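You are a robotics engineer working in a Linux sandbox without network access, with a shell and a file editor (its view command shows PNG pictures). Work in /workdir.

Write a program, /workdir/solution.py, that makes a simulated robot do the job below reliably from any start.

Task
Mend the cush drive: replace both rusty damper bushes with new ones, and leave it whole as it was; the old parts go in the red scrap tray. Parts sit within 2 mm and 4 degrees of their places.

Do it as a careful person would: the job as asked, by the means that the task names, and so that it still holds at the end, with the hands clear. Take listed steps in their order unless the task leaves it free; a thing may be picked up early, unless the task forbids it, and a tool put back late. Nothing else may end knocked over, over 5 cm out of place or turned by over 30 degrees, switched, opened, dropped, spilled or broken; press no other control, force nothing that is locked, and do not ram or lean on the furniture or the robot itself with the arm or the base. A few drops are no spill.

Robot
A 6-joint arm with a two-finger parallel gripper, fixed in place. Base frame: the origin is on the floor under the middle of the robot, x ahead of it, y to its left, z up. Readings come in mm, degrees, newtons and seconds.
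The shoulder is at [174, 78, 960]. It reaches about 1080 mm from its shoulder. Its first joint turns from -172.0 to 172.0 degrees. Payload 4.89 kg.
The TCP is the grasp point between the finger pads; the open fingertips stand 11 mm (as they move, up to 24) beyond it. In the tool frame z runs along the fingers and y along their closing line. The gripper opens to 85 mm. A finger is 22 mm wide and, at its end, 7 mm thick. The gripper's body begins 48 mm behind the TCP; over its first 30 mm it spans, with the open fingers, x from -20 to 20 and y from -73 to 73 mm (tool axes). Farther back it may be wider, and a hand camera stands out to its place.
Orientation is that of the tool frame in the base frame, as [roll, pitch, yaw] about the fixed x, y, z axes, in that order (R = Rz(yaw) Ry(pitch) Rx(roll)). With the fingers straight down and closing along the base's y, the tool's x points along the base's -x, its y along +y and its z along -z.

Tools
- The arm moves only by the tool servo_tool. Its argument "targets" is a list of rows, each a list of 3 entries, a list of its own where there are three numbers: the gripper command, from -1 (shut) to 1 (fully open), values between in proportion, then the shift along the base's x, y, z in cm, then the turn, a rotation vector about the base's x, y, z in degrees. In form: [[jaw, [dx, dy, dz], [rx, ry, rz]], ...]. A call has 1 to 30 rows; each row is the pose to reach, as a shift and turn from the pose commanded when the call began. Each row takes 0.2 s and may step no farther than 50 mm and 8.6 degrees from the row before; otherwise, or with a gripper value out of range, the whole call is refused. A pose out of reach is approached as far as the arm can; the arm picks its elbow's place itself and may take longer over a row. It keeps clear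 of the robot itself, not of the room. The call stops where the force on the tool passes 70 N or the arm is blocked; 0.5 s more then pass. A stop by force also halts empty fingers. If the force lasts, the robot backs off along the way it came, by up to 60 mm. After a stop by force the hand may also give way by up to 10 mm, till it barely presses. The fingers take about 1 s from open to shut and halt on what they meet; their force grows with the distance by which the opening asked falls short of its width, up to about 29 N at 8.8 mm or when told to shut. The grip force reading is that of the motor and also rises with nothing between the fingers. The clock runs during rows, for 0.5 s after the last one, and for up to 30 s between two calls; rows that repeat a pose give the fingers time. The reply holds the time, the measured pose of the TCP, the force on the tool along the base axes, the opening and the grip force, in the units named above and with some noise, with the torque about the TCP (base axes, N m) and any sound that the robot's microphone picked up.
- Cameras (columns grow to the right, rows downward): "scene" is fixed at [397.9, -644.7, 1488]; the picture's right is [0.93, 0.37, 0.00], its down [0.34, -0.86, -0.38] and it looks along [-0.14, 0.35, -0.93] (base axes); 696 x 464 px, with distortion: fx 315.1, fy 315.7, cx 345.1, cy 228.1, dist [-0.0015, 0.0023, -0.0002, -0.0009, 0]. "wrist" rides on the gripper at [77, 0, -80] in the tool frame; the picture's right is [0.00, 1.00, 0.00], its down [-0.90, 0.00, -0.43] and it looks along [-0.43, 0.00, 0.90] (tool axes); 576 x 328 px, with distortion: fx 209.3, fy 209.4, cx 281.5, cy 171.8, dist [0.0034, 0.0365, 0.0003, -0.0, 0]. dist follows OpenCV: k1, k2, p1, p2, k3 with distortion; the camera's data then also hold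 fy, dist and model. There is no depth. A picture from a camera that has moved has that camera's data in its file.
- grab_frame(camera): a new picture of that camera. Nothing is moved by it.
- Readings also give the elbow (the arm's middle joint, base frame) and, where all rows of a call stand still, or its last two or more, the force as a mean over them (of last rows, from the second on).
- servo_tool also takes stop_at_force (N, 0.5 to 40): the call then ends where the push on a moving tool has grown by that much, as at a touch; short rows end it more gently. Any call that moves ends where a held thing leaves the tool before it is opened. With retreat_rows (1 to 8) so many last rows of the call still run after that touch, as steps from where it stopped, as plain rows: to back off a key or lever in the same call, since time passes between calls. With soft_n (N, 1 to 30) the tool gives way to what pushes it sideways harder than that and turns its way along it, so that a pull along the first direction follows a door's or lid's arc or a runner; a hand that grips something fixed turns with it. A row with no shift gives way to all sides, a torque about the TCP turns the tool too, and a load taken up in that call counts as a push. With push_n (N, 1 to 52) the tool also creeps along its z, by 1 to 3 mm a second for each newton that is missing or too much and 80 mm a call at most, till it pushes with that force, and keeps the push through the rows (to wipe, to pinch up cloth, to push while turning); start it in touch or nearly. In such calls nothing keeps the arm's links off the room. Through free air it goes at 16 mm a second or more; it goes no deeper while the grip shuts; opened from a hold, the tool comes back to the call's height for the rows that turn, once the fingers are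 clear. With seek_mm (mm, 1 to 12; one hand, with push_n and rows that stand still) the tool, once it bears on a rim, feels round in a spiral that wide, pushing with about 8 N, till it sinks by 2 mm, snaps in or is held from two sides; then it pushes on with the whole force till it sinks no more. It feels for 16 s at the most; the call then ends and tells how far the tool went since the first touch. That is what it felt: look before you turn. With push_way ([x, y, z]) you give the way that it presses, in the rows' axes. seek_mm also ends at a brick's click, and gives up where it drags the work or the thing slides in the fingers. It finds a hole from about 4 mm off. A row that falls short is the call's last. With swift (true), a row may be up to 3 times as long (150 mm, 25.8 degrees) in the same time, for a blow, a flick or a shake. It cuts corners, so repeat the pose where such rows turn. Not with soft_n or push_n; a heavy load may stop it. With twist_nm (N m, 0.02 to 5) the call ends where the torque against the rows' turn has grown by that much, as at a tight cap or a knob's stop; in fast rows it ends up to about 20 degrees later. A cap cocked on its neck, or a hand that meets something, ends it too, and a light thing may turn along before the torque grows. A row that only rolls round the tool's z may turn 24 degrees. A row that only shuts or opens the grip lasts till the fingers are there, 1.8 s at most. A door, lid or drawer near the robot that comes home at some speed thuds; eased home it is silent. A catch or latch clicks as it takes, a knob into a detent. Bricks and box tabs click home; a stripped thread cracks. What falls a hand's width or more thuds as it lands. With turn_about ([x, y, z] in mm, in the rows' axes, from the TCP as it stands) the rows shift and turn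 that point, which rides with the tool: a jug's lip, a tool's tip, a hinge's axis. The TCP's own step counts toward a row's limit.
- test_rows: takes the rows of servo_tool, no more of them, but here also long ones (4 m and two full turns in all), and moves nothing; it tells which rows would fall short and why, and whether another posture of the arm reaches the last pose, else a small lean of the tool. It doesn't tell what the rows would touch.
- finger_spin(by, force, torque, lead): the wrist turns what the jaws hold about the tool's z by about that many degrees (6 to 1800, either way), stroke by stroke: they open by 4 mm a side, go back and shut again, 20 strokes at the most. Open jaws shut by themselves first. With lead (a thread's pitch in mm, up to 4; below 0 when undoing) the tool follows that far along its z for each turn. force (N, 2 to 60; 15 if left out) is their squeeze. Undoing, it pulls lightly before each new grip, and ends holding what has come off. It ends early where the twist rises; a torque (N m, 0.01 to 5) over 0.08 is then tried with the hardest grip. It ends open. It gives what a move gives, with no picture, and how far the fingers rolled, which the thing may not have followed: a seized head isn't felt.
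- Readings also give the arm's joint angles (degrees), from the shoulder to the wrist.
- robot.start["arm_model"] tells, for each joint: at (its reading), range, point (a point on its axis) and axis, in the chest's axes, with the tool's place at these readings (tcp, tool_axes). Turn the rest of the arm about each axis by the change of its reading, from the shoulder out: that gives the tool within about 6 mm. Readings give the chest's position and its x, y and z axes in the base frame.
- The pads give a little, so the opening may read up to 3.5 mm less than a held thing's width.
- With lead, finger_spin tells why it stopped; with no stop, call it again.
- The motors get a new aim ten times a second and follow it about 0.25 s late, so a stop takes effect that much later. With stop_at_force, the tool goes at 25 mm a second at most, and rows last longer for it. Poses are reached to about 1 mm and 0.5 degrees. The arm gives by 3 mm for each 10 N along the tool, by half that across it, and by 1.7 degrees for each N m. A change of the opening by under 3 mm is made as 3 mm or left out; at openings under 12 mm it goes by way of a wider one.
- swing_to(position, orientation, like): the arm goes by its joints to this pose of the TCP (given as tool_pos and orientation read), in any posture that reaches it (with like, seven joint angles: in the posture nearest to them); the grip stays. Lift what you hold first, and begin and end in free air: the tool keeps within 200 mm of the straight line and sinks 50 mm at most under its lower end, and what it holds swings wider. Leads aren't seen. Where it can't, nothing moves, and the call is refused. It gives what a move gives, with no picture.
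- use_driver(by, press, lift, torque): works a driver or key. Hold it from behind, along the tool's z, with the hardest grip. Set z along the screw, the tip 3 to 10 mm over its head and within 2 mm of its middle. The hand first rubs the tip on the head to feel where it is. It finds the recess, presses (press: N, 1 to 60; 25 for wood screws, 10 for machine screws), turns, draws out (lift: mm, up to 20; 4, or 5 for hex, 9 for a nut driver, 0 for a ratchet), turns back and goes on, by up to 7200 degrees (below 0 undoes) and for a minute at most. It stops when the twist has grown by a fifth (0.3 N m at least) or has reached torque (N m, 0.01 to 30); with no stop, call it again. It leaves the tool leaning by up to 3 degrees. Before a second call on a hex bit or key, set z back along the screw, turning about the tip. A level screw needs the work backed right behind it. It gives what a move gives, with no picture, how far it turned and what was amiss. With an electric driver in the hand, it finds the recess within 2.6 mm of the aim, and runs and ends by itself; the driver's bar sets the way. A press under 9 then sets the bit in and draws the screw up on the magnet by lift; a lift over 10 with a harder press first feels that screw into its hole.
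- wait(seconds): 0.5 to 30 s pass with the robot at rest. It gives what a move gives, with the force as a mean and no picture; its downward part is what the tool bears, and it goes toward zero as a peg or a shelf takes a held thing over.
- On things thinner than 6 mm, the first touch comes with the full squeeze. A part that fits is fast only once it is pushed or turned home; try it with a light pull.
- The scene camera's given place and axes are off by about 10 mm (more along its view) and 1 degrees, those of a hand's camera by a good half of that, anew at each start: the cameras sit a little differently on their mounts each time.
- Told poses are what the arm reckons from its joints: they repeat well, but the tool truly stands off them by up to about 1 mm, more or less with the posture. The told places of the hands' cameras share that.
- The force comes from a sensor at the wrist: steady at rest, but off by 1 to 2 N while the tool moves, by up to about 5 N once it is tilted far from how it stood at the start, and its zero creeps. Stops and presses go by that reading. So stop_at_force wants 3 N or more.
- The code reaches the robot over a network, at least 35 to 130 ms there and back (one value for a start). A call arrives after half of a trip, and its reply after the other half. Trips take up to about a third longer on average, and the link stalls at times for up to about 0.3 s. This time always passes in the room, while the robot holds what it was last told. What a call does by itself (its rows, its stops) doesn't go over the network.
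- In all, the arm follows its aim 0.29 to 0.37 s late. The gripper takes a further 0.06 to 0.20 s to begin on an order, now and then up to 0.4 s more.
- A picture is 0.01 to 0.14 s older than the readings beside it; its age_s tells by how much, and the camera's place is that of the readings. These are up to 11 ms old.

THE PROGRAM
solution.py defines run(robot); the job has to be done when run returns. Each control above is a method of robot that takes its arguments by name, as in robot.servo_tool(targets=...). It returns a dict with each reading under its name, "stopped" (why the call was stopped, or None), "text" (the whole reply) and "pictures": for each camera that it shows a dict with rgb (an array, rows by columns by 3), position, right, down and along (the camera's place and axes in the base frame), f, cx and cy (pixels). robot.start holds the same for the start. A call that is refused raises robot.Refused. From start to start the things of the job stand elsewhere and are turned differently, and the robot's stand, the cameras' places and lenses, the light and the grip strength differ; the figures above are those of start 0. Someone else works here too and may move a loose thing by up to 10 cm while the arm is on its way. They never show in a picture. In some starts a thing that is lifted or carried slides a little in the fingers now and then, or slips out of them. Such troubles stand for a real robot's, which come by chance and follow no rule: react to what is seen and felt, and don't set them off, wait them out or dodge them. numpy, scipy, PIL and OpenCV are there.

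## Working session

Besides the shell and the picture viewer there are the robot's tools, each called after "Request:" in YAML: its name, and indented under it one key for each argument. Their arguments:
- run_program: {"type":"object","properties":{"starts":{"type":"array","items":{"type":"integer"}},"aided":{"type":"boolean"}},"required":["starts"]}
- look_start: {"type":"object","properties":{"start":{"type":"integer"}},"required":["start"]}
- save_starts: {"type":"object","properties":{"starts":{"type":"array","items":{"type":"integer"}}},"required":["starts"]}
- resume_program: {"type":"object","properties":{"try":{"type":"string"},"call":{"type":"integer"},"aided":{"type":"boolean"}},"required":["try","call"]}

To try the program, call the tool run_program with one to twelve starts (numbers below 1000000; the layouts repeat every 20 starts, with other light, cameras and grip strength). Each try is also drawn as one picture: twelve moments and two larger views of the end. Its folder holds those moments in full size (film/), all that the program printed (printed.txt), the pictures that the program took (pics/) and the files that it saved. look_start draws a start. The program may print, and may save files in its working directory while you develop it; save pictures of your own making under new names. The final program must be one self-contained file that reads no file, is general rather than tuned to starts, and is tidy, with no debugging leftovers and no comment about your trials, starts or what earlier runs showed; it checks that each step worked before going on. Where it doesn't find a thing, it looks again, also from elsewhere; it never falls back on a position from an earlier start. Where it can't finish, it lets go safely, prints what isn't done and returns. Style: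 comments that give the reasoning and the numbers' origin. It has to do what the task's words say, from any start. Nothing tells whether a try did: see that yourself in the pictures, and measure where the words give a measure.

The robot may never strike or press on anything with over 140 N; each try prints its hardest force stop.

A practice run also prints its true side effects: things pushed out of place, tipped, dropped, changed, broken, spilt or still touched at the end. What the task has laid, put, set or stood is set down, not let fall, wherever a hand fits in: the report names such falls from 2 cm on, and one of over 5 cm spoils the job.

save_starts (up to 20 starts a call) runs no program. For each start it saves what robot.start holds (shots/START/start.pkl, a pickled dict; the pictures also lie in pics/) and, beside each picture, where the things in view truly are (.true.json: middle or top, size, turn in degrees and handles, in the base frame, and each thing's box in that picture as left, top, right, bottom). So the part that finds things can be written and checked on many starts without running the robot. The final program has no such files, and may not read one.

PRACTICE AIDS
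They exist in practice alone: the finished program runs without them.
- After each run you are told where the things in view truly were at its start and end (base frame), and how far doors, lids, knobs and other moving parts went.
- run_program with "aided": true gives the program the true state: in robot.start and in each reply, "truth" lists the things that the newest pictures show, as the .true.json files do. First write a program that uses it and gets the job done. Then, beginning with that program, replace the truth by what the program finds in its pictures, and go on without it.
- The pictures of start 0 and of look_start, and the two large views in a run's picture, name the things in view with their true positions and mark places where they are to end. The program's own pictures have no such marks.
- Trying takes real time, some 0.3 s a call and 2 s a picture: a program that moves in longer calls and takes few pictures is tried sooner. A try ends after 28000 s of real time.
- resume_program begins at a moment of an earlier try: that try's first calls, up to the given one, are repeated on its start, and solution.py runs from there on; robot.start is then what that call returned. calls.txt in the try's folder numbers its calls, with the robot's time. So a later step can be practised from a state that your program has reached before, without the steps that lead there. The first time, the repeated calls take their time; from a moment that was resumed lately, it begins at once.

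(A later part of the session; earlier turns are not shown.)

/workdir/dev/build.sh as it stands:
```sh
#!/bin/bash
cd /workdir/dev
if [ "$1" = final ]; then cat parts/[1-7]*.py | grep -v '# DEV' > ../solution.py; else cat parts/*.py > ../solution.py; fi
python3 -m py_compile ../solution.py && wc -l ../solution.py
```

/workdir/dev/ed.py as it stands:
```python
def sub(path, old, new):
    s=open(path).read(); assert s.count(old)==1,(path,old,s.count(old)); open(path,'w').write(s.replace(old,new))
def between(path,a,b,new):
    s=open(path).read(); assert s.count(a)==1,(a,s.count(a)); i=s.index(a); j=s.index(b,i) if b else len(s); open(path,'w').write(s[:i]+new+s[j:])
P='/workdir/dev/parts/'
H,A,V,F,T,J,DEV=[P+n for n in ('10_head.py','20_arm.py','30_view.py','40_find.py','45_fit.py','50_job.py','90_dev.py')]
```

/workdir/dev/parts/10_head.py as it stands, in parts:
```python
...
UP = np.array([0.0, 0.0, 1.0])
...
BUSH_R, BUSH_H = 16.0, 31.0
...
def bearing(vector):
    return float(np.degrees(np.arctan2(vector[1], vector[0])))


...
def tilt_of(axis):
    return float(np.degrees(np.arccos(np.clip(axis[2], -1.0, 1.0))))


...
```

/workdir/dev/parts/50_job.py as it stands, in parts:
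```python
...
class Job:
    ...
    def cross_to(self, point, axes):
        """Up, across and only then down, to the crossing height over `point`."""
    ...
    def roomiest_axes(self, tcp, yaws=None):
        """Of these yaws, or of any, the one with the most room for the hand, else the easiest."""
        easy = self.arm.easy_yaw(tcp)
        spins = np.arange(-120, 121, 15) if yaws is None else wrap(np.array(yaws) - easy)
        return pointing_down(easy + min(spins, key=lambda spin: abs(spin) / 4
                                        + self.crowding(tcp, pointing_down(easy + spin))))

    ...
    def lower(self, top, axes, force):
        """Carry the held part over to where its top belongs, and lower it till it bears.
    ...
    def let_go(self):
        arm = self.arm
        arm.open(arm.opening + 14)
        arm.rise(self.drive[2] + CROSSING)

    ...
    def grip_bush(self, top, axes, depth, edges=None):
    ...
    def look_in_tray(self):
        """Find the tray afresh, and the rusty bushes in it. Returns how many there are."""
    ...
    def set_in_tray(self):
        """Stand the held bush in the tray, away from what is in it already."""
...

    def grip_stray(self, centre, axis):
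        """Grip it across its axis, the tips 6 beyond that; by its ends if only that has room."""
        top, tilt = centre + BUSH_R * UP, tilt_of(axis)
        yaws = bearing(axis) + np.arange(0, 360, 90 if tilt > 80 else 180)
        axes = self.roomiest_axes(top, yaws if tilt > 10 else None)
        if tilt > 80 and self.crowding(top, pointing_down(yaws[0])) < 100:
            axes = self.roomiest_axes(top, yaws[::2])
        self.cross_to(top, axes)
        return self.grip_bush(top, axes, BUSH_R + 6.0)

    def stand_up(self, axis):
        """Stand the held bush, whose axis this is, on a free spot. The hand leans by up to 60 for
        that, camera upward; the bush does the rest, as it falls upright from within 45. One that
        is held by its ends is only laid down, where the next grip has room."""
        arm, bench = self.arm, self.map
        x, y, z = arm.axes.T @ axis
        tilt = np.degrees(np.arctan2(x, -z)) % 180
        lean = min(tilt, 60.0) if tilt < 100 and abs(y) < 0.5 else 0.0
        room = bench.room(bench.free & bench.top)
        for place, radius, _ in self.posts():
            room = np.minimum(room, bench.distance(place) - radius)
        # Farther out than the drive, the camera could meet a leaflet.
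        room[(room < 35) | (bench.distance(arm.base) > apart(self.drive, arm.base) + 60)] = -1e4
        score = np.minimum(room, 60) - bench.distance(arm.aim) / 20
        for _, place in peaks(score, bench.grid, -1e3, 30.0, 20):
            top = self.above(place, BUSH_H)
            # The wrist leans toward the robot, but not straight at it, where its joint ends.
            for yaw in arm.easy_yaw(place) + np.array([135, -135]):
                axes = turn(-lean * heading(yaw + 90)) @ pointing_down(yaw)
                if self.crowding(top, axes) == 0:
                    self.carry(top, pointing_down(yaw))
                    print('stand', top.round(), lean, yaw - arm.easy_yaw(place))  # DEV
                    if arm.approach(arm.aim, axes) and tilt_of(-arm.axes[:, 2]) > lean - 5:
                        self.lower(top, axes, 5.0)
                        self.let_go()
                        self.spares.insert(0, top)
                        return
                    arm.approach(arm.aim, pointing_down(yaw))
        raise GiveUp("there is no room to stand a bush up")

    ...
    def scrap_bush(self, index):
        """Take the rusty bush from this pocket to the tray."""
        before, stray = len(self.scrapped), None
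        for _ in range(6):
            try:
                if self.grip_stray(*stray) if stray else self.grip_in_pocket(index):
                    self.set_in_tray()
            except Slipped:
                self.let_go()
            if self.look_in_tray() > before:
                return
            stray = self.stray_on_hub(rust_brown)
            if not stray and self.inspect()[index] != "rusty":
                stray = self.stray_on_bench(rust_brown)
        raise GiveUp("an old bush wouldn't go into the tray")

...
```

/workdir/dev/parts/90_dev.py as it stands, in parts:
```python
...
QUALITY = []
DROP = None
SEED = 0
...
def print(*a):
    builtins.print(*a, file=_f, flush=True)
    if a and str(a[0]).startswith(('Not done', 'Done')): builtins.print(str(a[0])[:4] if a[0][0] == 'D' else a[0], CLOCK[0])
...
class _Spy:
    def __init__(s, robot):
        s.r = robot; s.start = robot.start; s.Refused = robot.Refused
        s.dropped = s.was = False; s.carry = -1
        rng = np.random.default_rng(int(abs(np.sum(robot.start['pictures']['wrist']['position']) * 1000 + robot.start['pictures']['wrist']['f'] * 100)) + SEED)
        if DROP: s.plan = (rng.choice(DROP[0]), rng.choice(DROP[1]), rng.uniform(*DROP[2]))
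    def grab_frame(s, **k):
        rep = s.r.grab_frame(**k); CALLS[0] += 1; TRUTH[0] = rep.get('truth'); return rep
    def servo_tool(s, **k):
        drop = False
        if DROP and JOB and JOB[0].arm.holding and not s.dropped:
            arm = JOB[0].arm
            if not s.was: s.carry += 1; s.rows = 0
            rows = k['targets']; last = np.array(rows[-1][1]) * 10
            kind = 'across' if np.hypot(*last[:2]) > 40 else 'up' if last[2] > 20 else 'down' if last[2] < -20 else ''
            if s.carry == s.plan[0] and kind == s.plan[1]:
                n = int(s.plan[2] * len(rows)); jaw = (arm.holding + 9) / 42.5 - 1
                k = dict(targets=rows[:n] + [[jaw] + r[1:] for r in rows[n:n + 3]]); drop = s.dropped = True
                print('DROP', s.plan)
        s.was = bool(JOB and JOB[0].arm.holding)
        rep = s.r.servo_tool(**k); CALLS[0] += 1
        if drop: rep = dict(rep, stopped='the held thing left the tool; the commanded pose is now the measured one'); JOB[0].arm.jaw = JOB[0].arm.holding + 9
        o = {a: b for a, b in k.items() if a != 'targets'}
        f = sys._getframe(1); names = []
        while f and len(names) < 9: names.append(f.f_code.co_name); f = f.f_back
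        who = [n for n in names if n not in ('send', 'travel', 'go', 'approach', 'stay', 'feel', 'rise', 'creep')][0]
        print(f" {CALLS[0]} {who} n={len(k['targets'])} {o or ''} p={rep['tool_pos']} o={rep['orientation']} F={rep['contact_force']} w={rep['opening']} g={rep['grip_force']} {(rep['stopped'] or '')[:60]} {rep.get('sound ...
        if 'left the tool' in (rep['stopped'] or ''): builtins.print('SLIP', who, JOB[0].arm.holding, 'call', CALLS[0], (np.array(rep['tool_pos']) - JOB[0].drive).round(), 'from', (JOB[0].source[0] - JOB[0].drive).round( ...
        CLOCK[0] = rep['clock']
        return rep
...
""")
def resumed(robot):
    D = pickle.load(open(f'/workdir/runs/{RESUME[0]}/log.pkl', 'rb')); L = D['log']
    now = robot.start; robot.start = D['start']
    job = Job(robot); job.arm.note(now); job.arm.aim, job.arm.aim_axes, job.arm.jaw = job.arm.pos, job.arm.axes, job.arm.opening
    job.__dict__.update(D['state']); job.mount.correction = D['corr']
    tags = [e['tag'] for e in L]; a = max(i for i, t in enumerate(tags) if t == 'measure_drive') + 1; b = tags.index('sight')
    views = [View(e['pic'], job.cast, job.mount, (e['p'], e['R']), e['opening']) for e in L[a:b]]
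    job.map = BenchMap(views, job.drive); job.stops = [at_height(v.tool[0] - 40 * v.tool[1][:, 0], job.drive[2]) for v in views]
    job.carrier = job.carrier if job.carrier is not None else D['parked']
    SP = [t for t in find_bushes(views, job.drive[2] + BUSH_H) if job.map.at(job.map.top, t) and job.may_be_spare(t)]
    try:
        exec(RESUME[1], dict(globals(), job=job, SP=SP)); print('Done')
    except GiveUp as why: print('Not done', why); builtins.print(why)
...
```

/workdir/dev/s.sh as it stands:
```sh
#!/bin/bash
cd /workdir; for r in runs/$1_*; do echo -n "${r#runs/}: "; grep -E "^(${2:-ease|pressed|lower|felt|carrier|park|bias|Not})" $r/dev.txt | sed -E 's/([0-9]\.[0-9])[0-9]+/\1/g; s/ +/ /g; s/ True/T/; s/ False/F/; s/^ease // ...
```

View /workdir/runs/025_start102/film.png

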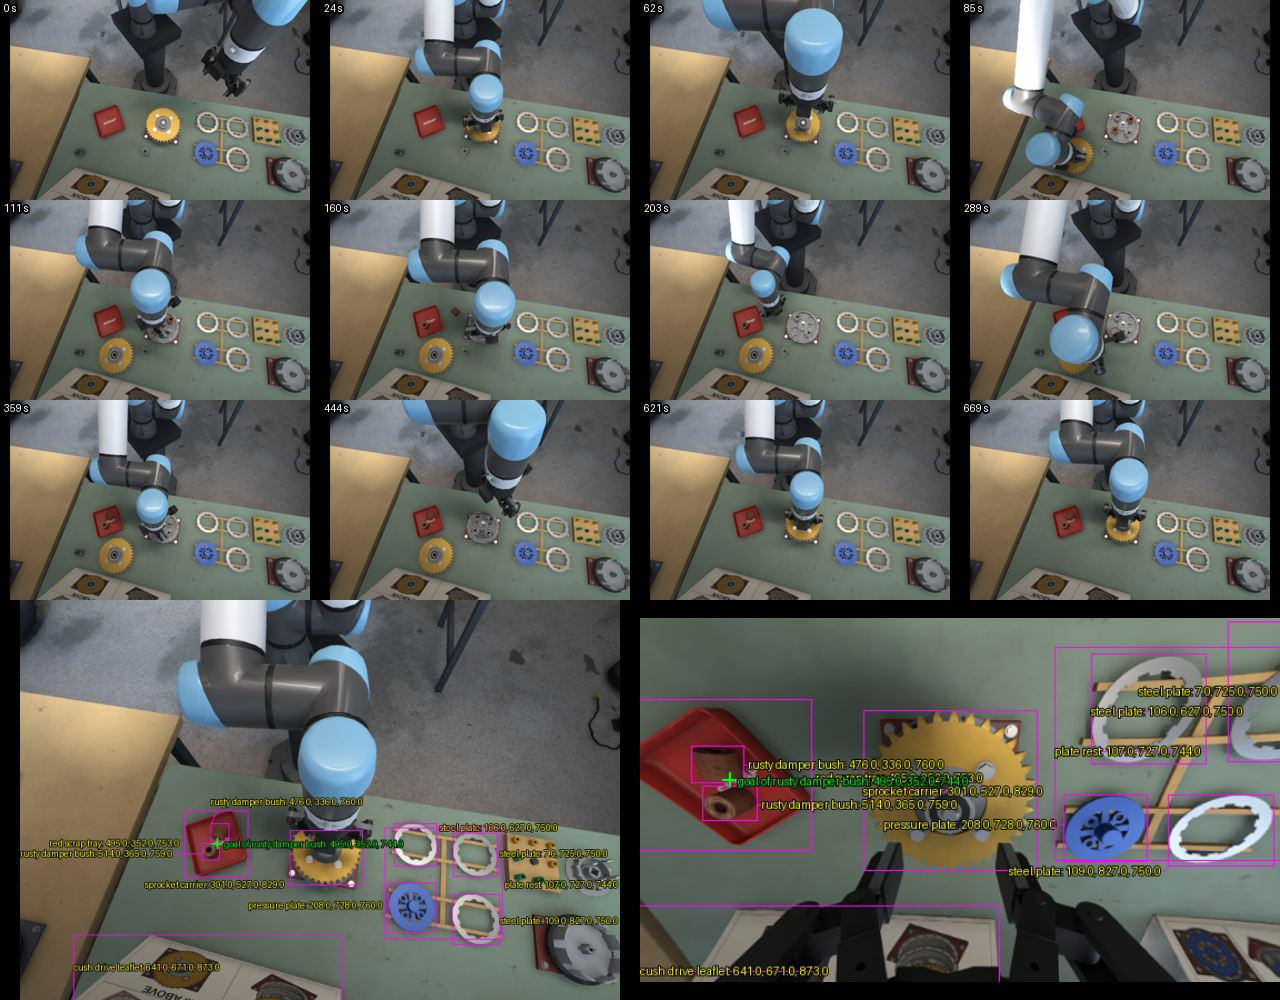

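```bash
cd /workdir/dev && python3 - <<'E'
from ed import *
sub(J,'''                    self.set_in_tray()
            except Slipped:
                self.let_go()
            if self.look_in_tray() > before:
                return
''','''                    self.set_in_tray()
                    if self.look_in_tray() > before:
                        return
            except Slipped:
                self.let_go()
''')
sub(J,'''        """Take the rusty bush from this pocket to the tray."""''','''        """Take the rusty bush from this pocket to the tray. If it slips, it is picked up again,
        wherever it has landed."""''')
between(DEV,"        if DROP: s.plan","    def grab_frame","        s.rng = rng; s.left = None; s.count = 0\n")
between(DEV,"        drop = False\n","        rep = s.r.servo_tool(**k)",'''        drop = False
        f = sys._getframe(1); stack = []
        while f: stack.append(f.f_code.co_name); f = f.f_back
        arm = JOB[0].arm
        if 'shut_on' in stack:
            s.left = None
            first = 'grip_in_pocket' in stack or 'take_spare' in stack
            if DROP and s.count < DROP['most'] and s.rng.random() < DROP['carrier' if 'grip_carrier' in stack else 'rusty' if 'grip_in_pocket' in stack else 'new' if first else 'stray']:
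                s.left = int(s.rng.integers(*DROP['rows']))
        if s.left is not None and arm.holding and 'carry' in stack:
            rows = k['targets']
            if s.left < len(rows):
                n = s.left; jaw = (arm.holding + 9) / 42.5 - 1; s.left = None; s.count += 1
                k = dict(targets=rows[:n] + [[jaw] + r[1:] for r in rows[n:n + 3]]); drop = True
                print('DROP', arm.holding, [n for n in stack if n in ('scrap_bush', 'renew_bush', 'take_off_carrier', 'put_on_carrier')])
            else: s.left -= len(rows)
''')
sub(DEV,"        if 'left the tool' in (rep['stopped'] or ''): builtins.print(","        if 'left the tool' in (rep['stopped'] or '') and not drop: builtins.print(")
sub(DEV,"DROP = None","DROP = dict(most=4, carrier=0, rusty=0.7, new=0.9, stray=0, rows=(3, 26))")
sub(DEV,"def resumed(robot):","RESUME = None\ndef resumed(robot):")
E
cat > s2.sh <<'E'
#!/bin/bash
cd /workdir; for r in runs/$1_start${2:-*}; do echo "${r#runs/}: "; grep -oE "^DROP.*|\('stray'[^]]*\][^)]*\)|^stand.*|^pressed.{6}|^Not.*|^lower.*" $r/dev.txt | sed -E "s/np\.float64//g; s/[()']//g; s/ +/ /g; s/,//g; s/^DROP/\n  DROP/" | tr '\n' ';' | sed 's/;  DROP/\n  DROP/g'; echo; done
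E
chmod +x s2.sh; ./build.sh
```

```text
1568 ../solution.py
```

Request:
run_program:
  starts: [70,71,72,73]
  aided: true

```text
start 70: the program ran to its end; ended at 842 s after 426 calls; force stops 0; side effects: none; picture: runs/026_start70/film.png
truly, at the start (base frame, mm): damper bush middle [633.0, 623.0, 755.0], turned 49.0 degrees; damper bush middle [337.0, 666.0, 755.0], turned 132.0 degrees; sprocket carrier middle [265.0, 774.0, 829.0], turned -45.0 degrees; cush scrap top [444.0, 576.0, 744.0], turned -126.0 degrees; red scrap tray middle [444.0, 576.0, 753.0], turned -126.0 degrees
truly, at the end (base frame, mm): sprocket carrier middle [266.0, 774.0, 829.0], turned -45.0 degrees; rusty damper bush middle [459.0, 596.0, 759.0], turned 11.0 degrees; rusty damper bush middle [432.0, 557.0, 759.0], turned 10.0 degrees; cush scrap top [444.0, 576.0, 744.0], turned -126.0 degrees; steel plate middle [71.0, 874.0, 750.0], turned -24.0 degrees; pressure plate middle [173.0, 976.0, 760.0], turned -35.0 degrees; red scrap tray middle [444.0, 576.0, 753.0], turned -126.0 degrees; plate rest middle [72.0, 974.0, 744.0], turned -45.0 degrees; cush drive leaflet middle [563.0, 924.0, 873.0], turned -36.0 degrees; steel plate middle [-28.0, 973.0, 750.0], turned -38.0 degrees; steel plate middle [74.0, 1075.0, 750.0], turned -10.0 degrees
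Done 842.4

start 71: the program ran to its end; ended at 1152 s after 611 calls; force stops 0; side effects: none; picture: runs/026_start71/film.png
truly, at the start (base frame, mm): damper bush middle [561.0, -402.0, 755.0], turned 148.0 degrees; damper bush middle [379.0, -568.0, 755.0], turned -97.0 degrees; sprocket carrier middle [597.0, -230.0, 829.0], turned -135.0 degrees; cush scrap top [405.0, -347.0, 744.0], turned -53.0 degrees; red scrap tray middle [405.0, -347.0, 753.0], turned -53.0 degrees
truly, at the end (base frame, mm): sprocket carrier middle [598.0, -230.0, 829.0], turned -135.0 degrees; rusty damper bush middle [417.0, -325.0, 759.0], turned -39.0 degrees; rusty damper bush middle [422.0, -364.0, 759.0], turned -90.0 degrees; cush scrap top [405.0, -347.0, 744.0], turned -53.0 degrees; steel plate middle [697.0, -35.0, 750.0], turned -114.0 degrees; pressure plate middle [799.0, -137.0, 760.0], turned -125.0 degrees; red scrap tray middle [405.0, -347.0, 753.0], turned -53.0 degrees; plate rest middle [798.0, -37.0, 744.0], turned -135.0 degrees; cush drive leaflet middle [693.0, -590.0, 873.0], turned -143.0 degrees; steel plate middle [796.0, 64.0, 750.0], turned -128.0 degrees; steel plate middle [898.0, -38.0, 750.0], turned -100.0 degrees
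SLIP carry 32.0 call 484 [ -20. -111.  114.] from [ -36. -173.   31.]
Done 1152.1

start 72: the program ran to its end; ended at 1273 s after 634 calls; force stops 0; side effects: none; picture: runs/026_start72/film.png
truly, at the start (base frame, mm): damper bush middle [576.0, 398.0, 755.0], turned 139.0 degrees; damper bush middle [492.0, 395.0, 755.0], turned -80.0 degrees; sprocket carrier middle [300.0, 527.0, 829.0], turned -45.0 degrees; rusty damper bush middle [258.0, 527.0, 807.0], turned -45.0 degrees; cush scrap top [537.0, 262.0, 744.0], turned -45.0 degrees; steel plate middle [106.0, 627.0, 750.0], turned -24.0 degrees; steel plate middle [7.0, 725.0, 750.0], turned -38.0 degrees; plate rest middle [107.0, 727.0, 744.0], turned -45.0 degrees; pressure plate middle [208.0, 728.0, 760.0], turned -35.0 degrees; clutch lifter middle [-87.0, 815.0, 755.0], turned -45.0 degrees; parts board middle [-87.0, 815.0, 749.0], turned -45.0 degrees; steel plate middle [109.0, 827.0, 750.0], turned -10.0 degrees
truly, at the end (base frame, mm): sprocket carrier middle [300.0, 527.0, 829.0], turned -45.0 degrees; rusty damper bush middle [559.0, 272.0, 759.0], turned -67.0 degrees; rusty damper bush middle [517.0, 248.0, 759.0], turned -14.0 degrees; cush scrap top [537.0, 262.0, 744.0], turned -45.0 degrees; steel plate middle [106.0, 627.0, 750.0], turned -24.0 degrees; pressure plate middle [208.0, 728.0, 760.0], turned -35.0 degrees; plate rest middle [107.0, 727.0, 744.0], turned -45.0 degrees; steel plate middle [7.0, 725.0, 750.0], turned -38.0 degrees; steel plate middle [109.0, 827.0, 750.0], turned -10.0 degrees; red scrap tray middle [537.0, 262.0, 753.0], turned -45.0 degrees; cush drive leaflet middle [708.0, 635.0, 873.0], turned -41.0 degrees
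SLIP carry 32.0 call 336 [ 275. -129.   81.] from [ 275. -129.   31.]
SLIP carry 32.0 call 483 [ -45. -128.   81.] from [ -46. -128.   31.]
SLIP carry 32.0 call 513 [ -31. -130.   79.] from [ -37. -133.   28.]
Done 1272.9

start 73: the program ran to its end; ended at 456 s after 276 calls; force stops 0; side effects: cush worn was dropped, not set down; picture: runs/026_start73/film.png
truly, at the start (base frame, mm): damper bush middle [875.0, 37.0, 755.0], turned -146.0 degrees; damper bush middle [896.0, -166.0, 755.0], turned -34.0 degrees; damper bush middle [705.0, 180.0, 807.0], turned -90.0 degrees; sprocket carrier middle [735.0, 210.0, 829.0], turned -90.0 degrees; cush scrap top [742.0, -86.0, 744.0], turned -21.0 degrees
truly, at the end (base frame, mm): damper bush middle [875.0, 37.0, 755.0], turned -146.0 degrees; damper bush middle [765.0, 240.0, 807.0], turned -90.0 degrees; damper bush middle [896.0, -166.0, 755.0], turned -34.0 degrees; damper bush middle [705.0, 181.0, 807.0], turned -90.0 degrees; sprocket carrier middle [639.0, 51.0, 767.0], turned -89.0 degrees; rusty damper bush middle [765.0, -90.0, 759.0], turned -52.0 degrees; rusty damper bush middle [948.0, 75.0, 756.0], turned 175.0 degrees; cush scrap top [742.0, -86.0, 744.0], turned -21.0 degrees; cush drive leaflet middle [1072.0, 31.0, 873.0], turned -81.0 degrees; red scrap tray middle [742.0, -86.0, 753.0], turned -21.0 degrees; pressure plate middle [812.0, 418.0, 760.0], turned -80.0 degrees
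Not done: changing the bushes, putting the carrier back on; an old bush wouldn't go into the tray. 455.5
```

```bash
cd /workdir; dev/s2.sh 026
```

```text
026_start70: 
lower [0.2 0.2 0.2];lower [ 0.7 0.1 -0. ];lower [0.4 0.3 0. ];
  DROP 32.0 [renew_bush];pressed -4.07;stray 0.33 1.0 [240.9 800.2 817.7] 56 143;stand [301. 594. 771.] 0.06648332431581667 135.0;lower [-0. 0.6 0.5];stray 0.66 0.79 [331.9 684.0 755.8] 3 -140;
  DROP 32.0 [renew_bush];pressed -3.57;stray 0.33 1.0 [240.3 799.3 819.0] 57 146;stand [301. 591. 771.] 0.0 135.0;lower [ 0.6 0.2 -0.1];stray 0.62 0.77 [302.8 667.0 755.3] 2 -171;
  DROP 32.0 [renew_bush];pressed -4.47;stray 0.33 0.98 [270.6 807.6 829.3] 56 162;stand [301. 591. 771.] 0.0 135.0;lower [ 0.8 -0.2 -0.5];stray 0.62 0.79 [303.0 673.6 754.8] 1 -162;
  DROP 32.0 [renew_bush];pressed -4.27;stray 0.33 1.0 [239.7 798.5 819.5] 57 150;stand [301. 591. 771.] 1.6954557525684353 135.0;lower [ 0.1 -0.1 -0.9];stray 0.6 0.78 [303.5 669.8 754.3] 3 -127;pressed 0.225;pressed -0.07;
026_start71: 
lower [ 0.3 0. 10.5];lower [-0. 0.2 2.9];
  DROP 32.0 [scrap_bush];stray 0.3 0.0 [553.5 -236.7 836.7] 21 -85;lower [ 0.3 0.2 -1.1];stray 0.69 0.67 [419.5 -325.0 757.7] 1 28;
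  DROP 32.0 [renew_bush];pressed -3.98;stray 0.31 0.91 [553.5 -236.8 836.0] 21 -93;stray 0.27 0.84 [611.6 -483.0 758.2] 87 -44;stray 0.19 0.92 [851.7 -471.9 755.2] 66 -60;stray 0.04 0.0 [661.4 -414.6 780.5] 84 51;stray 0.07 0.0 [707.7 -368.9 770.0] 71 -117;stray 0.3 0.85 [449.6 -94.8 756.2] 76 -45;stray 0.28 0.03 [824.4 -35.6 768.1] 89 44;stray 0.26 0.08 [792.3 -3.5 767.5] 89 49;stray 0.31 0.2 [755.1 16.5 767.5] 75 -44;stray 0.23 0.5 [719.4 -63.3 757.4] 32 -135;stray 0.31 0.0 [706.4 -29.1 765.6] 70 -47;stray 0.23 0.39 [667.4 -50.7 758.9] 96 30;stand [ 339. -479. 771.] 11.291318869101314 -135.0;lower [-0. -0.2 -0.6];stray 0.69 0.76 [418.0 -490.8 793.3] 11 -176;
  DROP 32.0 [renew_bush];pressed -4.18;stray 0.31 0.94 [553.4 -236.3 835.3] 20 -85;stand [ 318. -446. 771.] 2.630008932869969 135.0;lower [ 0.1 -0.5 2.3];stray 0.65 0.82 [505.1 -291.6 755.0] 4 165;
  DROP 32.0 [renew_bush];pressed -3.98;stray 0.32 0.91 [553.9 -236.7 834.9] 21 -90;stray 0.28 0.84 [462.0 -80.7 757.5] 74 -46;stray 0.21 0.97 [830.7 -487.4 759.1] 64 -55;stray 0.31 0.18 [754.8 15.7 766.9] 75 -41;stray 0.31 0.01 [707.3 -26.4 766.5] 70 -55;stray 0.29 0.98 [800.5 -410.2 756.8] 92 -47;stray 0.25 0.07 [792.8 -4.0 768.0] 89 47;stray 0.29 0.79 [444.1 -100.3 755.7] 76 -46;stray 0.23 0.5 [719.6 -64.8 755.3] 68 -118;stray 0.22 0.09 [679.6 -51.9 757.7] 12 107;stray 0.28 0.03 [824.7 -35.3 767.4] 89 42;stand [ 453. -206. 771.] 10.5563871566912 -135.0;lower [-0.1 0.4 1.5];stray 0.73 0.69 [417.5 -323.1 789.8] 11 -145;pressed 0.519;pressed -3.78;stray 0.3 1.0 [572.7 -200.1 819.6] 64 127;stand [ 339. -473. 771.] 60.0 -135.0;lower [ 0.2 0.1 -2.4];stray 0.5 0.83 [597.8 -465.1 755.7] 88 42;pressed 0.419;
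026_start72: 
lower [-0.2 0.4 -0.2];
  DROP 32.0 [scrap_bush];stray 0.31 0.56 [265.4 523.9 832.7] 25 -25;lower [0.3 0.3 1. ];stray 0.78 0.83 [497.6 467.0 755.9] 1 -155;lower [ 0.2 0.4 -0.3];
  DROP 32.0 [renew_bush];pressed -4.45;stray 0.34 1.0 [276.3 552.1 817.4] 56 147;stand [493. 470. 771.] 1.0996613488598164 135.0;lower [-0.3 0.3 -0.3];stray 0.61 0.77 [493.9 393.3 754.3] 2 170;
  DROP 32.0 [renew_bush];pressed -4.05;stray 0.34 1.0 [275.9 551.4 818.6] 56 150;stand [448. 479. 771.] 0.0 135.0;lower [-0.8 0. -1.4];stray 0.61 0.78 [415.2 497.8 753.7] 1 -138;
  DROP 32.0 [renew_bush];pressed -3.95;stray 0.34 1.0 [275.9 552.0 817.8] 56 149;stand [448. 479. 771.] 0.0 135.0;lower [ 0. -0.1 -1.9];stray 0.61 0.76 [436.9 485.2 753.2] 2 158;pressed 0.348;pressed -3.45;stray 0.34 1.0 [276.4 552.2 817.4] 56 147;stray 0.3 0.98 [486.8 655.7 754.4] 88 60;stray 0.16 0.99 [531.9 717.4 783.4] 94 -30;stray 0.19 0.01 [561.7 607.5 755.2] 66 50;stray 0.25 0.73 [175.7 368.3 756.0] 72 45;stray 0.29 0.03 [107.2 754.3 766.6] 96 -48;stray 0.26 0.97 [509.1 700.2 756.8] 68 148;stray 0.21 0.98 [510.7 703.8 766.2] 97 59;stray 0.27 0.97 [508.8 703.2 755.5] 91 55;stray 0.27 0.7 [195.2 350.3 755.4] 74 43;stray 0.32 0.01 [96.5 640.3 755.4] 69 36;stray 0.3 0.18 [54.6 683.9 765.4] 72 50;stray 0.25 0.08 [74.7 722.2 766.0] 94 -40;stray 0.19 0.42 [133.1 602.9 758.0] 99 -35;stray 0.23 0.5 [135.3 648.5 755.0] 51 -39;stand [253. 398. 771.] 60.0 135.0;lower [ 0. -0.1 -2.2];stray 0.53 0.83 [584.3 364.6 756.4] 90 -74;pressed -4.35;stray 0.34 1.0 [275.5 551.1 818.5] 56 150;stray 0.6 0.75 [263.5 394.5 752.4] 2 -140;pressed -3.85;stray 0.34 0.9 [309.3 483.3 836.7] 24 -1;stand [442. 467. 771.] 1.4486493509827059 135.0;lower [ 0.3 -0.2 -0.8];stray 0.58 0.73 [264.2 392.5 754.1] 2 -74;pressed -0.15;
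026_start73: 
lower [ 0.3 -0. 0.1];lower [0.1 0.1 0.1];
  DROP 32.0 [scrap_bush];stray 0.35 0.01 [736.7 247.1 816.2] 54 96;
  DROP 32.0 [scrap_bush];stray 0.32 0.0 [708.5 174.9 834.6] 20 -46;stray 0.63 0.9 [947.9 74.9 754.4] 92 85;stray 0.32 0.0 [707.2 174.9 834.6] 20 -59;stray 0.63 0.91 [947.7 74.9 754.9] 89 -95;stray 0.35 0.0 [707.6 174.8 834.7] 20 -54;stray 0.64 0.91 [947.9 75.0 754.3] 88 -95;stray 0.34 0.0 [708.1 174.6 834.5] 20 -53;stray 0.64 0.91 [947.9 75.0 754.3] 92 86;stray 0.33 0.0 [707.2 175.7 836.3] 9 -77;Not done: changing the bushes putting the carrier back on; an old bush wouldnt go into the tray.;stray 0.64 0.91 [947.9 74.8 754.4] 92 85;
```

```bash
cd /workdir; f(){ cut -c1-200 | sed -E 's/np\.float64//g; s/ g=[0-9.]+//'; }; grep -A3 -B2 "DROP" runs/026_start73/dev.txt | f; grep -E "grip_bush|shut_on" runs/026_start73/dev.txt | sed -n 7,16p | f; echo; grep -E "^ (33[0-6]|47[89]|48[0-3]|509|51[0-3]) " runs/026_start72/dev.txt | cut -c1-200
```

```text
 95 shut_on n=1  p=[705.3, 239.8, 834.6] o=[-179.9, 0.0, 135.1] F=[0.0, 0.2, -0.2] w=32.0  
 96 carry n=6  p=[705.3, 239.4, 881.7] o=[-179.9, 0.0, 135.1] F=[0.5, 0.0, -1.1] w=32.0  
DROP 32.0 ['scrap_bush']
 97 carry n=5  p=[705.7, 234.4, 881.5] o=[180.0, 0.0, 168.8] F=[0.3, 0.5, 0.1] w=40.8 the held thing left the tool; the commanded pose is now the  
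 98 open n=1  p=[705.7, 234.3, 881.6] o=[180.0, 0.0, 168.8] F=[0.1, 0.4, -0.1] w=54.8  
 99 let_go n=6  p=[705.4, 234.4, 935.1] o=[180.0, 0.0, 168.8] F=[-0.2, 0.6, -0.7] w=54.8  
--
 117 carry n=3  p=[707.7, 179.8, 921.0] o=[179.9, 0.1, 168.5] F=[0.0, 0.0, -0.7] w=31.6  
 118 carry n=3  p=[708.0, 179.7, 882.6] o=[179.9, 0.0, 168.5] F=[0.2, 0.0, -0.5] w=31.6  
DROP 32.0 ['scrap_bush']
 119 carry n=4  p=[711.8, 100.6, 883.1] o=[179.8, 0.1, 168.6] F=[-0.7, -0.3, 0.2] w=40.8 the held thing left the tool; the commanded pose is now the  
 120 open n=1  p=[711.8, 100.7, 883.2] o=[179.8, 0.1, 168.5] F=[-0.3, 0.1, -0.1] w=54.8  
 121 let_go n=6  p=[711.4, 100.4, 934.2] o=[179.8, 0.1, 168.5] F=[-0.1, -0.1, -0.5] w=54.8  
 95 shut_on n=1  p=[705.3, 239.8, 834.6] o=[-179.9, 0.0, 135.1] F=[0.0, 0.2, -0.2] w=32.0  
 111 grip_bush n=3  p=[705.5, 239.6, 858.9] o=[179.8, -0.2, 135.1] F=[0.2, -0.1, -0.3] w=48.4  
 112 grip_bush n=10 {'stop_at_force': 5.0} p=[704.8, 239.1, 834.9] o=[179.8, -0.1, 135.1] F=[0.3, 0.0, -0.3] w=48.4  
 113 shut_on n=1  p=[705.2, 239.7, 835.8] o=[-179.9, -0.2, 135.1] F=[0.1, 0.0, 2.7] w=31.6  
 151 grip_bush n=5  p=[948.4, 74.7, 806.8] o=[179.9, 0.1, -95.2] F=[0.0, -0.1, -0.2] w=48.0  
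 152 grip_bush n=15 {'stop_at_force': 5.0} p=[947.9, 75.5, 794.2] o=[-180.0, 0.1, -95.2] F=[0.3, 0.1, -0.5] w=48.0 stopped in row 8: the force on the tool changed by as much a 
 183 grip_bush n=5  p=[947.7, 74.7, 807.0] o=[179.9, 0.1, -95.6] F=[0.2, -0.1, 0.2] w=48.0  
 184 grip_bush n=15 {'stop_at_force': 5.0} p=[948.0, 74.5, 793.1] o=[180.0, 0.1, -95.6] F=[-0.1, 0.1, 0.5] w=48.0 stopped in row 9: the force on the tool changed by as much a 
 215 grip_bush n=5  p=[947.4, 75.0, 806.9] o=[180.0, -0.2, -95.2] F=[0.1, -0.4, 1.0] w=48.0  
 216 grip_bush n=15 {'stop_at_force': 5.0} p=[947.9, 74.6, 791.3] o=[-179.9, -0.2, -95.2] F=[-0.9, -0.4, 0.4] w=48.0 stopped in row 10: the force on the tool changed by as much  

 330 open n=1  p=[576.6, 397.5, 830.9] o=[-179.7, 0.2, -142.4] F=[0.0, 0.0, 0.1] w=48.4 g=0.0  
 331 grip_bush n=1  p=[575.8, 398.1, 807.3] o=[179.8, 0.1, -142.4] F=[-0.2, -0.1, -0.2] w=48.4 g=0.2  
 332 grip_bush n=14 {'stop_at_force': 5.0} p=[575.7, 398.4, 774.0] o=[179.9, 0.1, -142.4] F=[-0.1, -0.4, -0.4] w=48.4 g=0.1  
 334 shut_on n=1  p=[575.7, 398.3, 774.1] o=[179.8, 0.2, -142.4] F=[0.2, -0.4, 0.0] w=32.0 g=37.7  
 336 carry n=6  p=[575.4, 398.0, 821.2] o=[179.9, 0.1, -142.4] F=[-0.1, 0.5, -1.0] w=0.0 g=4.2 stopped in row 6: the held thing left the tool; the commande 
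 478 grip_bush n=1  p=[255.2, 398.9, 807.2] o=[-179.8, 0.0, -116.3] F=[0.2, -0.3, -0.2] w=48.0 g=0.1  
 479 grip_bush n=14 {'stop_at_force': 5.0} p=[255.3, 399.2, 774.3] o=[-179.8, 0.2, -116.3] F=[-0.5, 0.0, 0.0] w=48.0 g=0.1  
 481 shut_on n=1  p=[255.3, 399.2, 774.4] o=[-179.8, 0.2, -116.3] F=[-0.5, -0.2, 0.4] w=32.0 g=37.8  
 483 carry n=6  p=[255.1, 399.0, 820.9] o=[-179.8, 0.2, -116.3] F=[-0.5, -0.4, -0.8] w=0.0 g=12.2 stopped in row 6: the held thing left the tool; the commande 
 509 grip_bush n=5  p=[263.7, 394.8, 804.8] o=[179.9, -0.1, -117.3] F=[-0.8, -0.4, 0.1] w=48.4 g=0.0  
 510 grip_bush n=15 {'stop_at_force': 5.0} p=[263.7, 394.8, 768.9] o=[179.9, 0.0, -117.3] F=[-0.5, 0.0, -0.2] w=48.4 g=0.0  
 511 shut_on n=1  p=[263.6, 394.8, 768.9] o=[179.9, 0.0, -117.3] F=[-0.5, -0.2, 0.0] w=32.0 g=37.7  
 512 carry n=7  p=[263.3, 394.7, 818.1] o=[179.9, 0.0, -117.3] F=[-0.4, -0.5, -1.4] w=32.0 g=37.9  
 513 carry n=18  p=[269.9, 397.5, 818.7] o=[179.9, 0.0, -75.4] F=[-0.4, -0.4, -0.9] w=0.0 g=29.0 stopped in row 7: the held thing left the tool; the commande 
```

View /workdir/runs/026_start73/film.png

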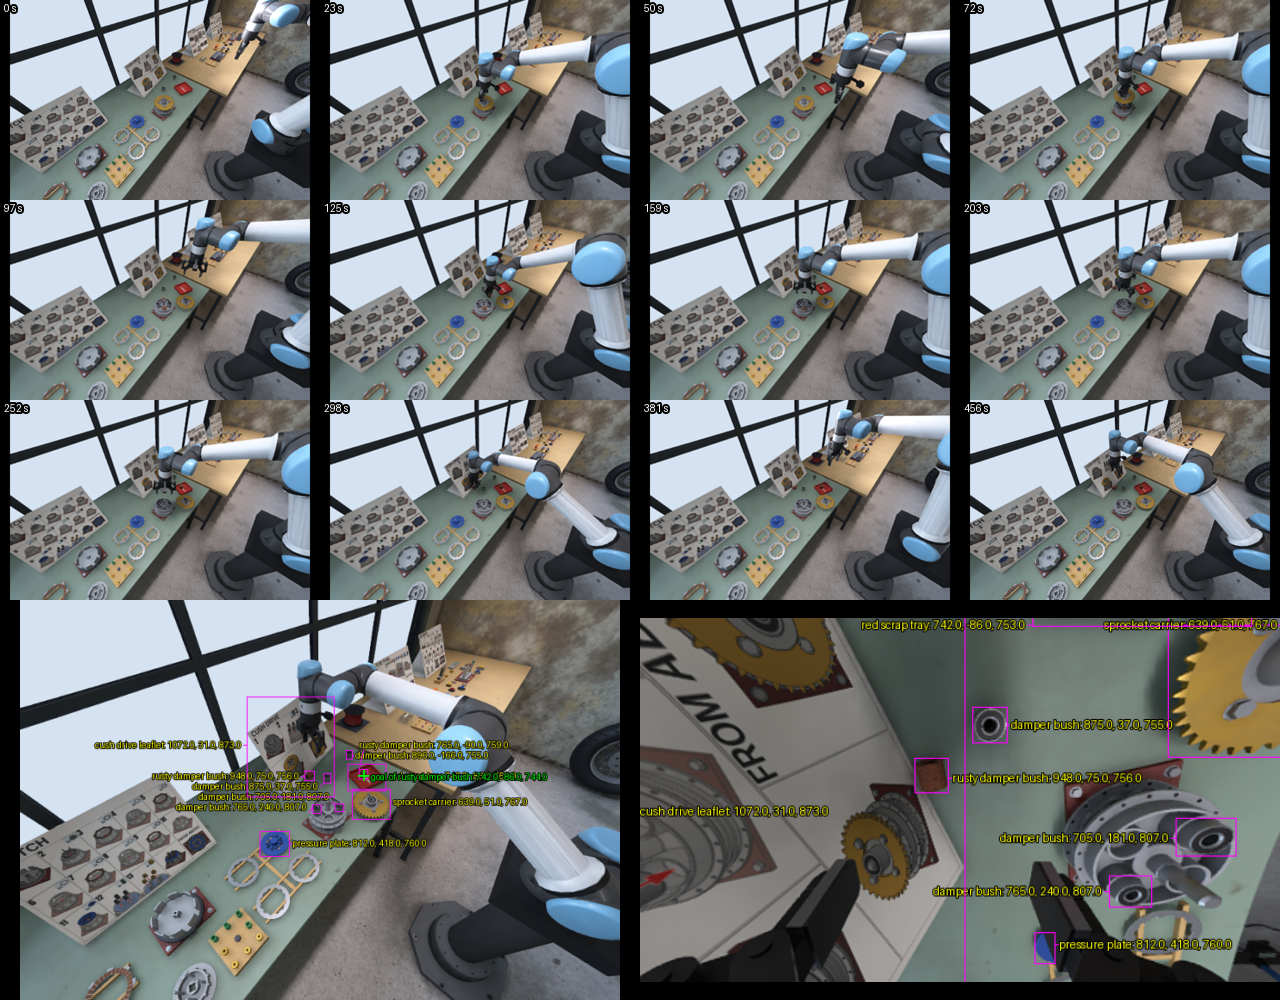

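```bash
cd /workdir/dev; python3 - <<'E'
from ed import *
between(J,"    def grip_stray(self","    def stand_up",'''    def grip_stray(self, centre, axis):
        """Grip it across its axis, with the tips 6 beyond that. One that has rolled up against
        something leaves no room for a finger there, and is gripped by its ends."""
        top, tilt = centre + BUSH_R * UP, tilt_of(axis)
        across = bearing(axis) + np.array([0, 180])
        ways = [None] if tilt < 15 else [across] if tilt < 80 else [across, across + 90]
        for yaws in ways:
            axes = self.roomiest_axes(top, yaws)
            self.cross_to(top, axes)
            if self.grip_bush(top, axes, BUSH_R + 6.0):
                return True
        return False

''')
sub(DEV,"DROP = dict(most=4, carrier=0, rusty=0.7, new=0.9, stray=0, rows=(3, 26))","DROP = dict(most=3, carrier=0.8, rusty=0, new=0, stray=0, rows=(5, 30))")
E
./build.sh
```

```text
1571 ../solution.py
```

Request:
run_program:
  starts: [74,75,76,77,78,79]
  aided: true

```text
start 74: the program ran to its end; ended at 201 s after 137 calls; force stops 0; side effects: none; picture: runs/027_start74/film.png
truly, at the start (base frame, mm): damper bush middle [717.0, 181.0, 755.0], turned 176.0 degrees; damper bush middle [663.0, 81.0, 755.0], turned -147.0 degrees; sprocket carrier middle [635.0, 310.0, 829.0], turned -90.0 degrees; cush scrap top [704.0, -123.0, 744.0], turned -57.0 degrees
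truly, at the end (base frame, mm): damper bush middle [717.0, 181.0, 755.0], turned 176.0 degrees; damper bush middle [665.0, 340.0, 807.0], turned -90.0 degrees; damper bush middle [663.0, 81.0, 755.0], turned -147.0 degrees; damper bush middle [605.0, 280.0, 807.0], turned -90.0 degrees; sprocket carrier middle [517.0, 40.0, 767.0], turned 3.0 degrees; rusty damper bush middle [665.0, 280.0, 807.0], turned -90.0 degrees; rusty damper bush middle [605.0, 340.0, 807.0], turned -90.0 degrees; cush scrap top [704.0, -123.0, 744.0], turned -57.0 degrees; red scrap tray middle [704.0, -123.0, 753.0], turned -57.0 degrees
SLIP carry 42.0 call 51 [  0.  -0. 177.] from [  0.  -0. 116.]
Not done: taking off the sprocket carrier, changing the bushes, putting the carrier back on; the carrier wasn't found with its boss upward. 201.1

start 75: the program ran to its end; ended at 469 s after 266 calls; force stops 0; side effects: none; picture: runs/027_start75/film.png
truly, at the start (base frame, mm): damper bush middle [639.0, -77.0, 755.0], turned 114.0 degrees; damper bush middle [645.0, 47.0, 755.0], turned -138.0 degrees; sprocket carrier middle [535.0, 210.0, 829.0], turned -90.0 degrees; cush scrap top [498.0, -4.0, 744.0], turned 121.0 degrees; red scrap tray middle [498.0, -4.0, 753.0], turned 121.0 degrees; cush drive leaflet middle [878.0, 46.0, 873.0], turned -97.0 degrees
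truly, at the end (base frame, mm): sprocket carrier middle [535.0, 210.0, 829.0], turned -90.0 degrees; rusty damper bush middle [472.0, -6.0, 759.0], turned -45.0 degrees; rusty damper bush middle [520.0, -6.0, 759.0], turned -45.0 degrees; cush scrap top [498.0, -4.0, 744.0], turned 121.0 degrees; steel plate middle [468.0, 418.0, 750.0], turned -69.0 degrees; pressure plate middle [612.0, 418.0, 760.0], turned -80.0 degrees; red scrap tray middle [498.0, -4.0, 753.0], turned 121.0 degrees; plate rest middle [540.0, 488.0, 744.0], turned -90.0 degrees; cush drive leaflet middle [878.0, 46.0, 873.0], turned -97.0 degrees; steel plate middle [468.0, 558.0, 750.0], turned -83.0 degrees; steel plate middle [612.0, 558.0, 750.0], turned -55.0 degrees
Done 469.1

start 76: the program ran to its end; ended at 76 s after 88 calls; force stops 0; side effects: none; picture: runs/027_start76/film.png
truly, at the start (base frame, mm): damper bush middle [236.0, -777.0, 755.0], turned -12.0 degrees; damper bush middle [242.0, -637.0, 755.0], turned 70.0 degrees; sprocket carrier middle [410.0, -685.0, 829.0], turned -180.0 degrees; cush scrap top [55.0, -665.0, 744.0], turned -180.0 degrees
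truly, at the end (base frame, mm): damper bush middle [236.0, -777.0, 755.0], turned -12.0 degrees; damper bush middle [242.0, -637.0, 755.0], turned 70.0 degrees; sprocket carrier middle [410.0, -685.0, 829.0], turned -180.0 degrees; cush scrap top [55.0, -665.0, 744.0], turned -180.0 degrees
Not done: finding the drive, finding the tray and the new bushes, taking off the sprocket carrier, changing the bushes, putting the carrier back on; the cush drive wasn't found. 75.4

start 77: the program ran to its end; ended at 455 s after 262 calls; force stops 0; side effects: none; picture: runs/027_start77/film.png
truly, at the start (base frame, mm): damper bush middle [457.0, -322.0, 755.0], turned 63.0 degrees; damper bush middle [534.0, -330.0, 755.0], turned 129.0 degrees; damper bush middle [626.0, -159.0, 807.0], turned -135.0 degrees; sprocket carrier middle [668.0, -159.0, 829.0], turned -135.0 degrees; cush scrap top [430.0, -445.0, 744.0], turned 48.0 degrees; red scrap tray middle [430.0, -445.0, 753.0], turned 48.0 degrees
truly, at the end (base frame, mm): sprocket carrier middle [668.0, -159.0, 829.0], turned -135.0 degrees; rusty damper bush middle [412.0, -426.0, 759.0], turned -93.0 degrees; rusty damper bush middle [447.0, -465.0, 759.0], turned -96.0 degrees; cush scrap top [430.0, -445.0, 744.0], turned 48.0 degrees; steel plate middle [768.0, 35.0, 750.0], turned -114.0 degrees; pressure plate middle [870.0, -66.0, 760.0], turned -125.0 degrees; plate rest middle [868.0, 34.0, 744.0], turned -135.0 degrees; cush drive leaflet middle [796.0, -466.0, 873.0], turned -148.0 degrees; steel plate middle [867.0, 134.0, 750.0], turned -128.0 degrees; steel plate middle [969.0, 33.0, 750.0], turned -100.0 degrees; red scrap tray middle [430.0, -445.0, 753.0],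 turned 48.0 degrees
SLIP carry 32.0 call 81 [  0.  42. 137.] from [-0. 42. 83.]
Done 454.5

start 78: the program ran to its end; ended at 185 s after 123 calls; force stops 0; side effects: none; picture: runs/027_start78/film.png
truly, at the start (base frame, mm): damper bush middle [617.0, 39.0, 755.0], turned -104.0 degrees; damper bush middle [637.0, 164.0, 755.0], turned -174.0 degrees; sprocket carrier middle [535.0, 310.0, 829.0], turned -90.0 degrees; cush scrap top [490.0, 123.0, 744.0], turned 54.0 degrees
truly, at the end (base frame, mm): damper bush middle [617.0, 39.0, 755.0], turned -104.0 degrees; damper bush middle [565.0, 340.0, 807.0], turned -90.0 degrees; damper bush middle [637.0, 164.0, 755.0], turned -174.0 degrees; damper bush middle [505.0, 281.0, 807.0], turned -90.0 degrees; sprocket carrier middle [470.0, 112.0, 778.0], turned 40.0 degrees; rusty damper bush middle [565.0, 280.0, 807.0], turned -90.0 degrees; rusty damper bush middle [505.0, 340.0, 807.0], turned -90.0 degrees; cush scrap top [481.0, 84.0, 744.0], turned 60.0 degrees; cush drive leaflet middle [893.0, 157.0, 873.0], turned -75.0 degrees; red scrap tray middle [481.0, 84.0, 753.0], turned 60.0 degrees
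Not done: taking off the sprocket carrier, changing the bushes, putting the carrier back on; the carrier wasn't found with its boss upward. 184.4

start 79: the program ran to its end; ended at 381 s after 221 calls; force stops 0; side effects: none; picture: runs/027_start79/film.png
truly, at the start (base frame, mm): damper bush middle [695.0, -7.0, 755.0], turned 150.0 degrees; damper bush middle [697.0, 87.0, 755.0], turned 42.0 degrees; sprocket carrier middle [585.0, 310.0, 829.0], turned -90.0 degrees; cush scrap top [553.0, 135.0, 744.0], turned -51.0 degrees; red scrap tray middle [553.0, 135.0, 753.0], turned -51.0 degrees; steel plate middle [518.0, 518.0, 750.0], turned -69.0 degrees
truly, at the end (base frame, mm): sprocket carrier middle [585.0, 310.0, 829.0], turned -90.0 degrees; rusty damper bush middle [575.0, 139.0, 759.0], turned -30.0 degrees; rusty damper bush middle [529.0, 127.0, 759.0], turned -30.0 degrees; cush scrap top [553.0, 135.0, 744.0], turned -50.0 degrees; red scrap tray middle [553.0, 135.0, 753.0], turned -50.0 degrees; steel plate middle [518.0, 518.0, 750.0], turned -69.0 degrees; pressure plate middle [662.0, 518.0, 760.0], turned -80.0 degrees; plate rest middle [590.0, 588.0, 744.0], turned -90.0 degrees; cush drive leaflet middle [900.0, 209.0, 873.0], turned -96.0 degrees; steel plate middle [518.0, 658.0, 750.0], turned -83.0 degrees; steel plate middle [662.0, 658.0, 750.0], turned -55.0 degrees
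Done 380.8
```

```bash
cd /workdir; dev/s.sh 027 'DROP|carrier|park|lower|felt|Not'
```

```text
027_start74: park [558. 7. 740.] 25.0;carrier [ -0.2 -0.2 116.2] 0.0 -0.0;park [558. 7. 740.] 25.0;DROP 42.0 ['take_off_carrier'];Not done: taking off the sprocket carrier, changing the bushes, putting the carrier back on; the carrier wasn't found with its boss upward.;
027_start75: park [712. 243. 740.] 23.0;DROP 42.0 ['take_off_carrier'];carrier [140.6 -21.9 59.8] 14.1 -4.5;park [712. 243. 740.] 23.0;lower [ 0.2 0. -0.8];carrier [173.5 33.4 53.5] 0.0 -4.1;lower [ 0.5 0.2 -0. ];lower [ 0.3 -0.2 0.1];carrier [173.6 33.5 53.7] 0.0 -4.0;DROP 42.0 ['put_on_carrier'];carrier [168.7 32.8 53.8] 0.0 0.0;carrier [ 0. -0.4 115.5] 0.0 0.0;felt -0.0;
027_start76: Not done: finding the drive, finding the tray and the new bushes, taking off the sprocket carrier, changing the bushes, putting the carrier back on; the cush drive wasn't found.;
027_start77: park [ 485. -210. 740.] 11.0;lower [ 0. -0.6 0.4];carrier [-182.8 -51.2 53.4] 0.0 0.0;lower [0.1 0.3 0. ];lower [-0.2 0.1 3. ];carrier [-183.1 -51.3 53.2] 0.0 -0.0;DROP 42.0 ['put_on_carrier'];carrier [-164.5 -46.4 53.4] 0.0 -0.0;carrier [ -0.3 0.3 116.2] 0.0 -0.0;felt -0.1;
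027_start78: park [442. -50. 740.] 22.0;DROP 42.0 ['take_off_carrier'];Not done: taking off the sprocket carrier, changing the bushes, putting the carrier back on; the carrier wasn't found with its boss upward.;
027_start79: park [495. -47. 740.] 25.0;lower [ 0.4 -0.1 -0.3];carrier [ -89.9 -357.2 53.7] 0.0 0.0;lower [ 0.1 -0.1 0. ];lower [0.5 0. 0.1];carrier [ -90. -357. 53.7] 0.0 -0.0;carrier [ -0. -0. 115.8] 0.0 -0.1;felt -0.0;
```

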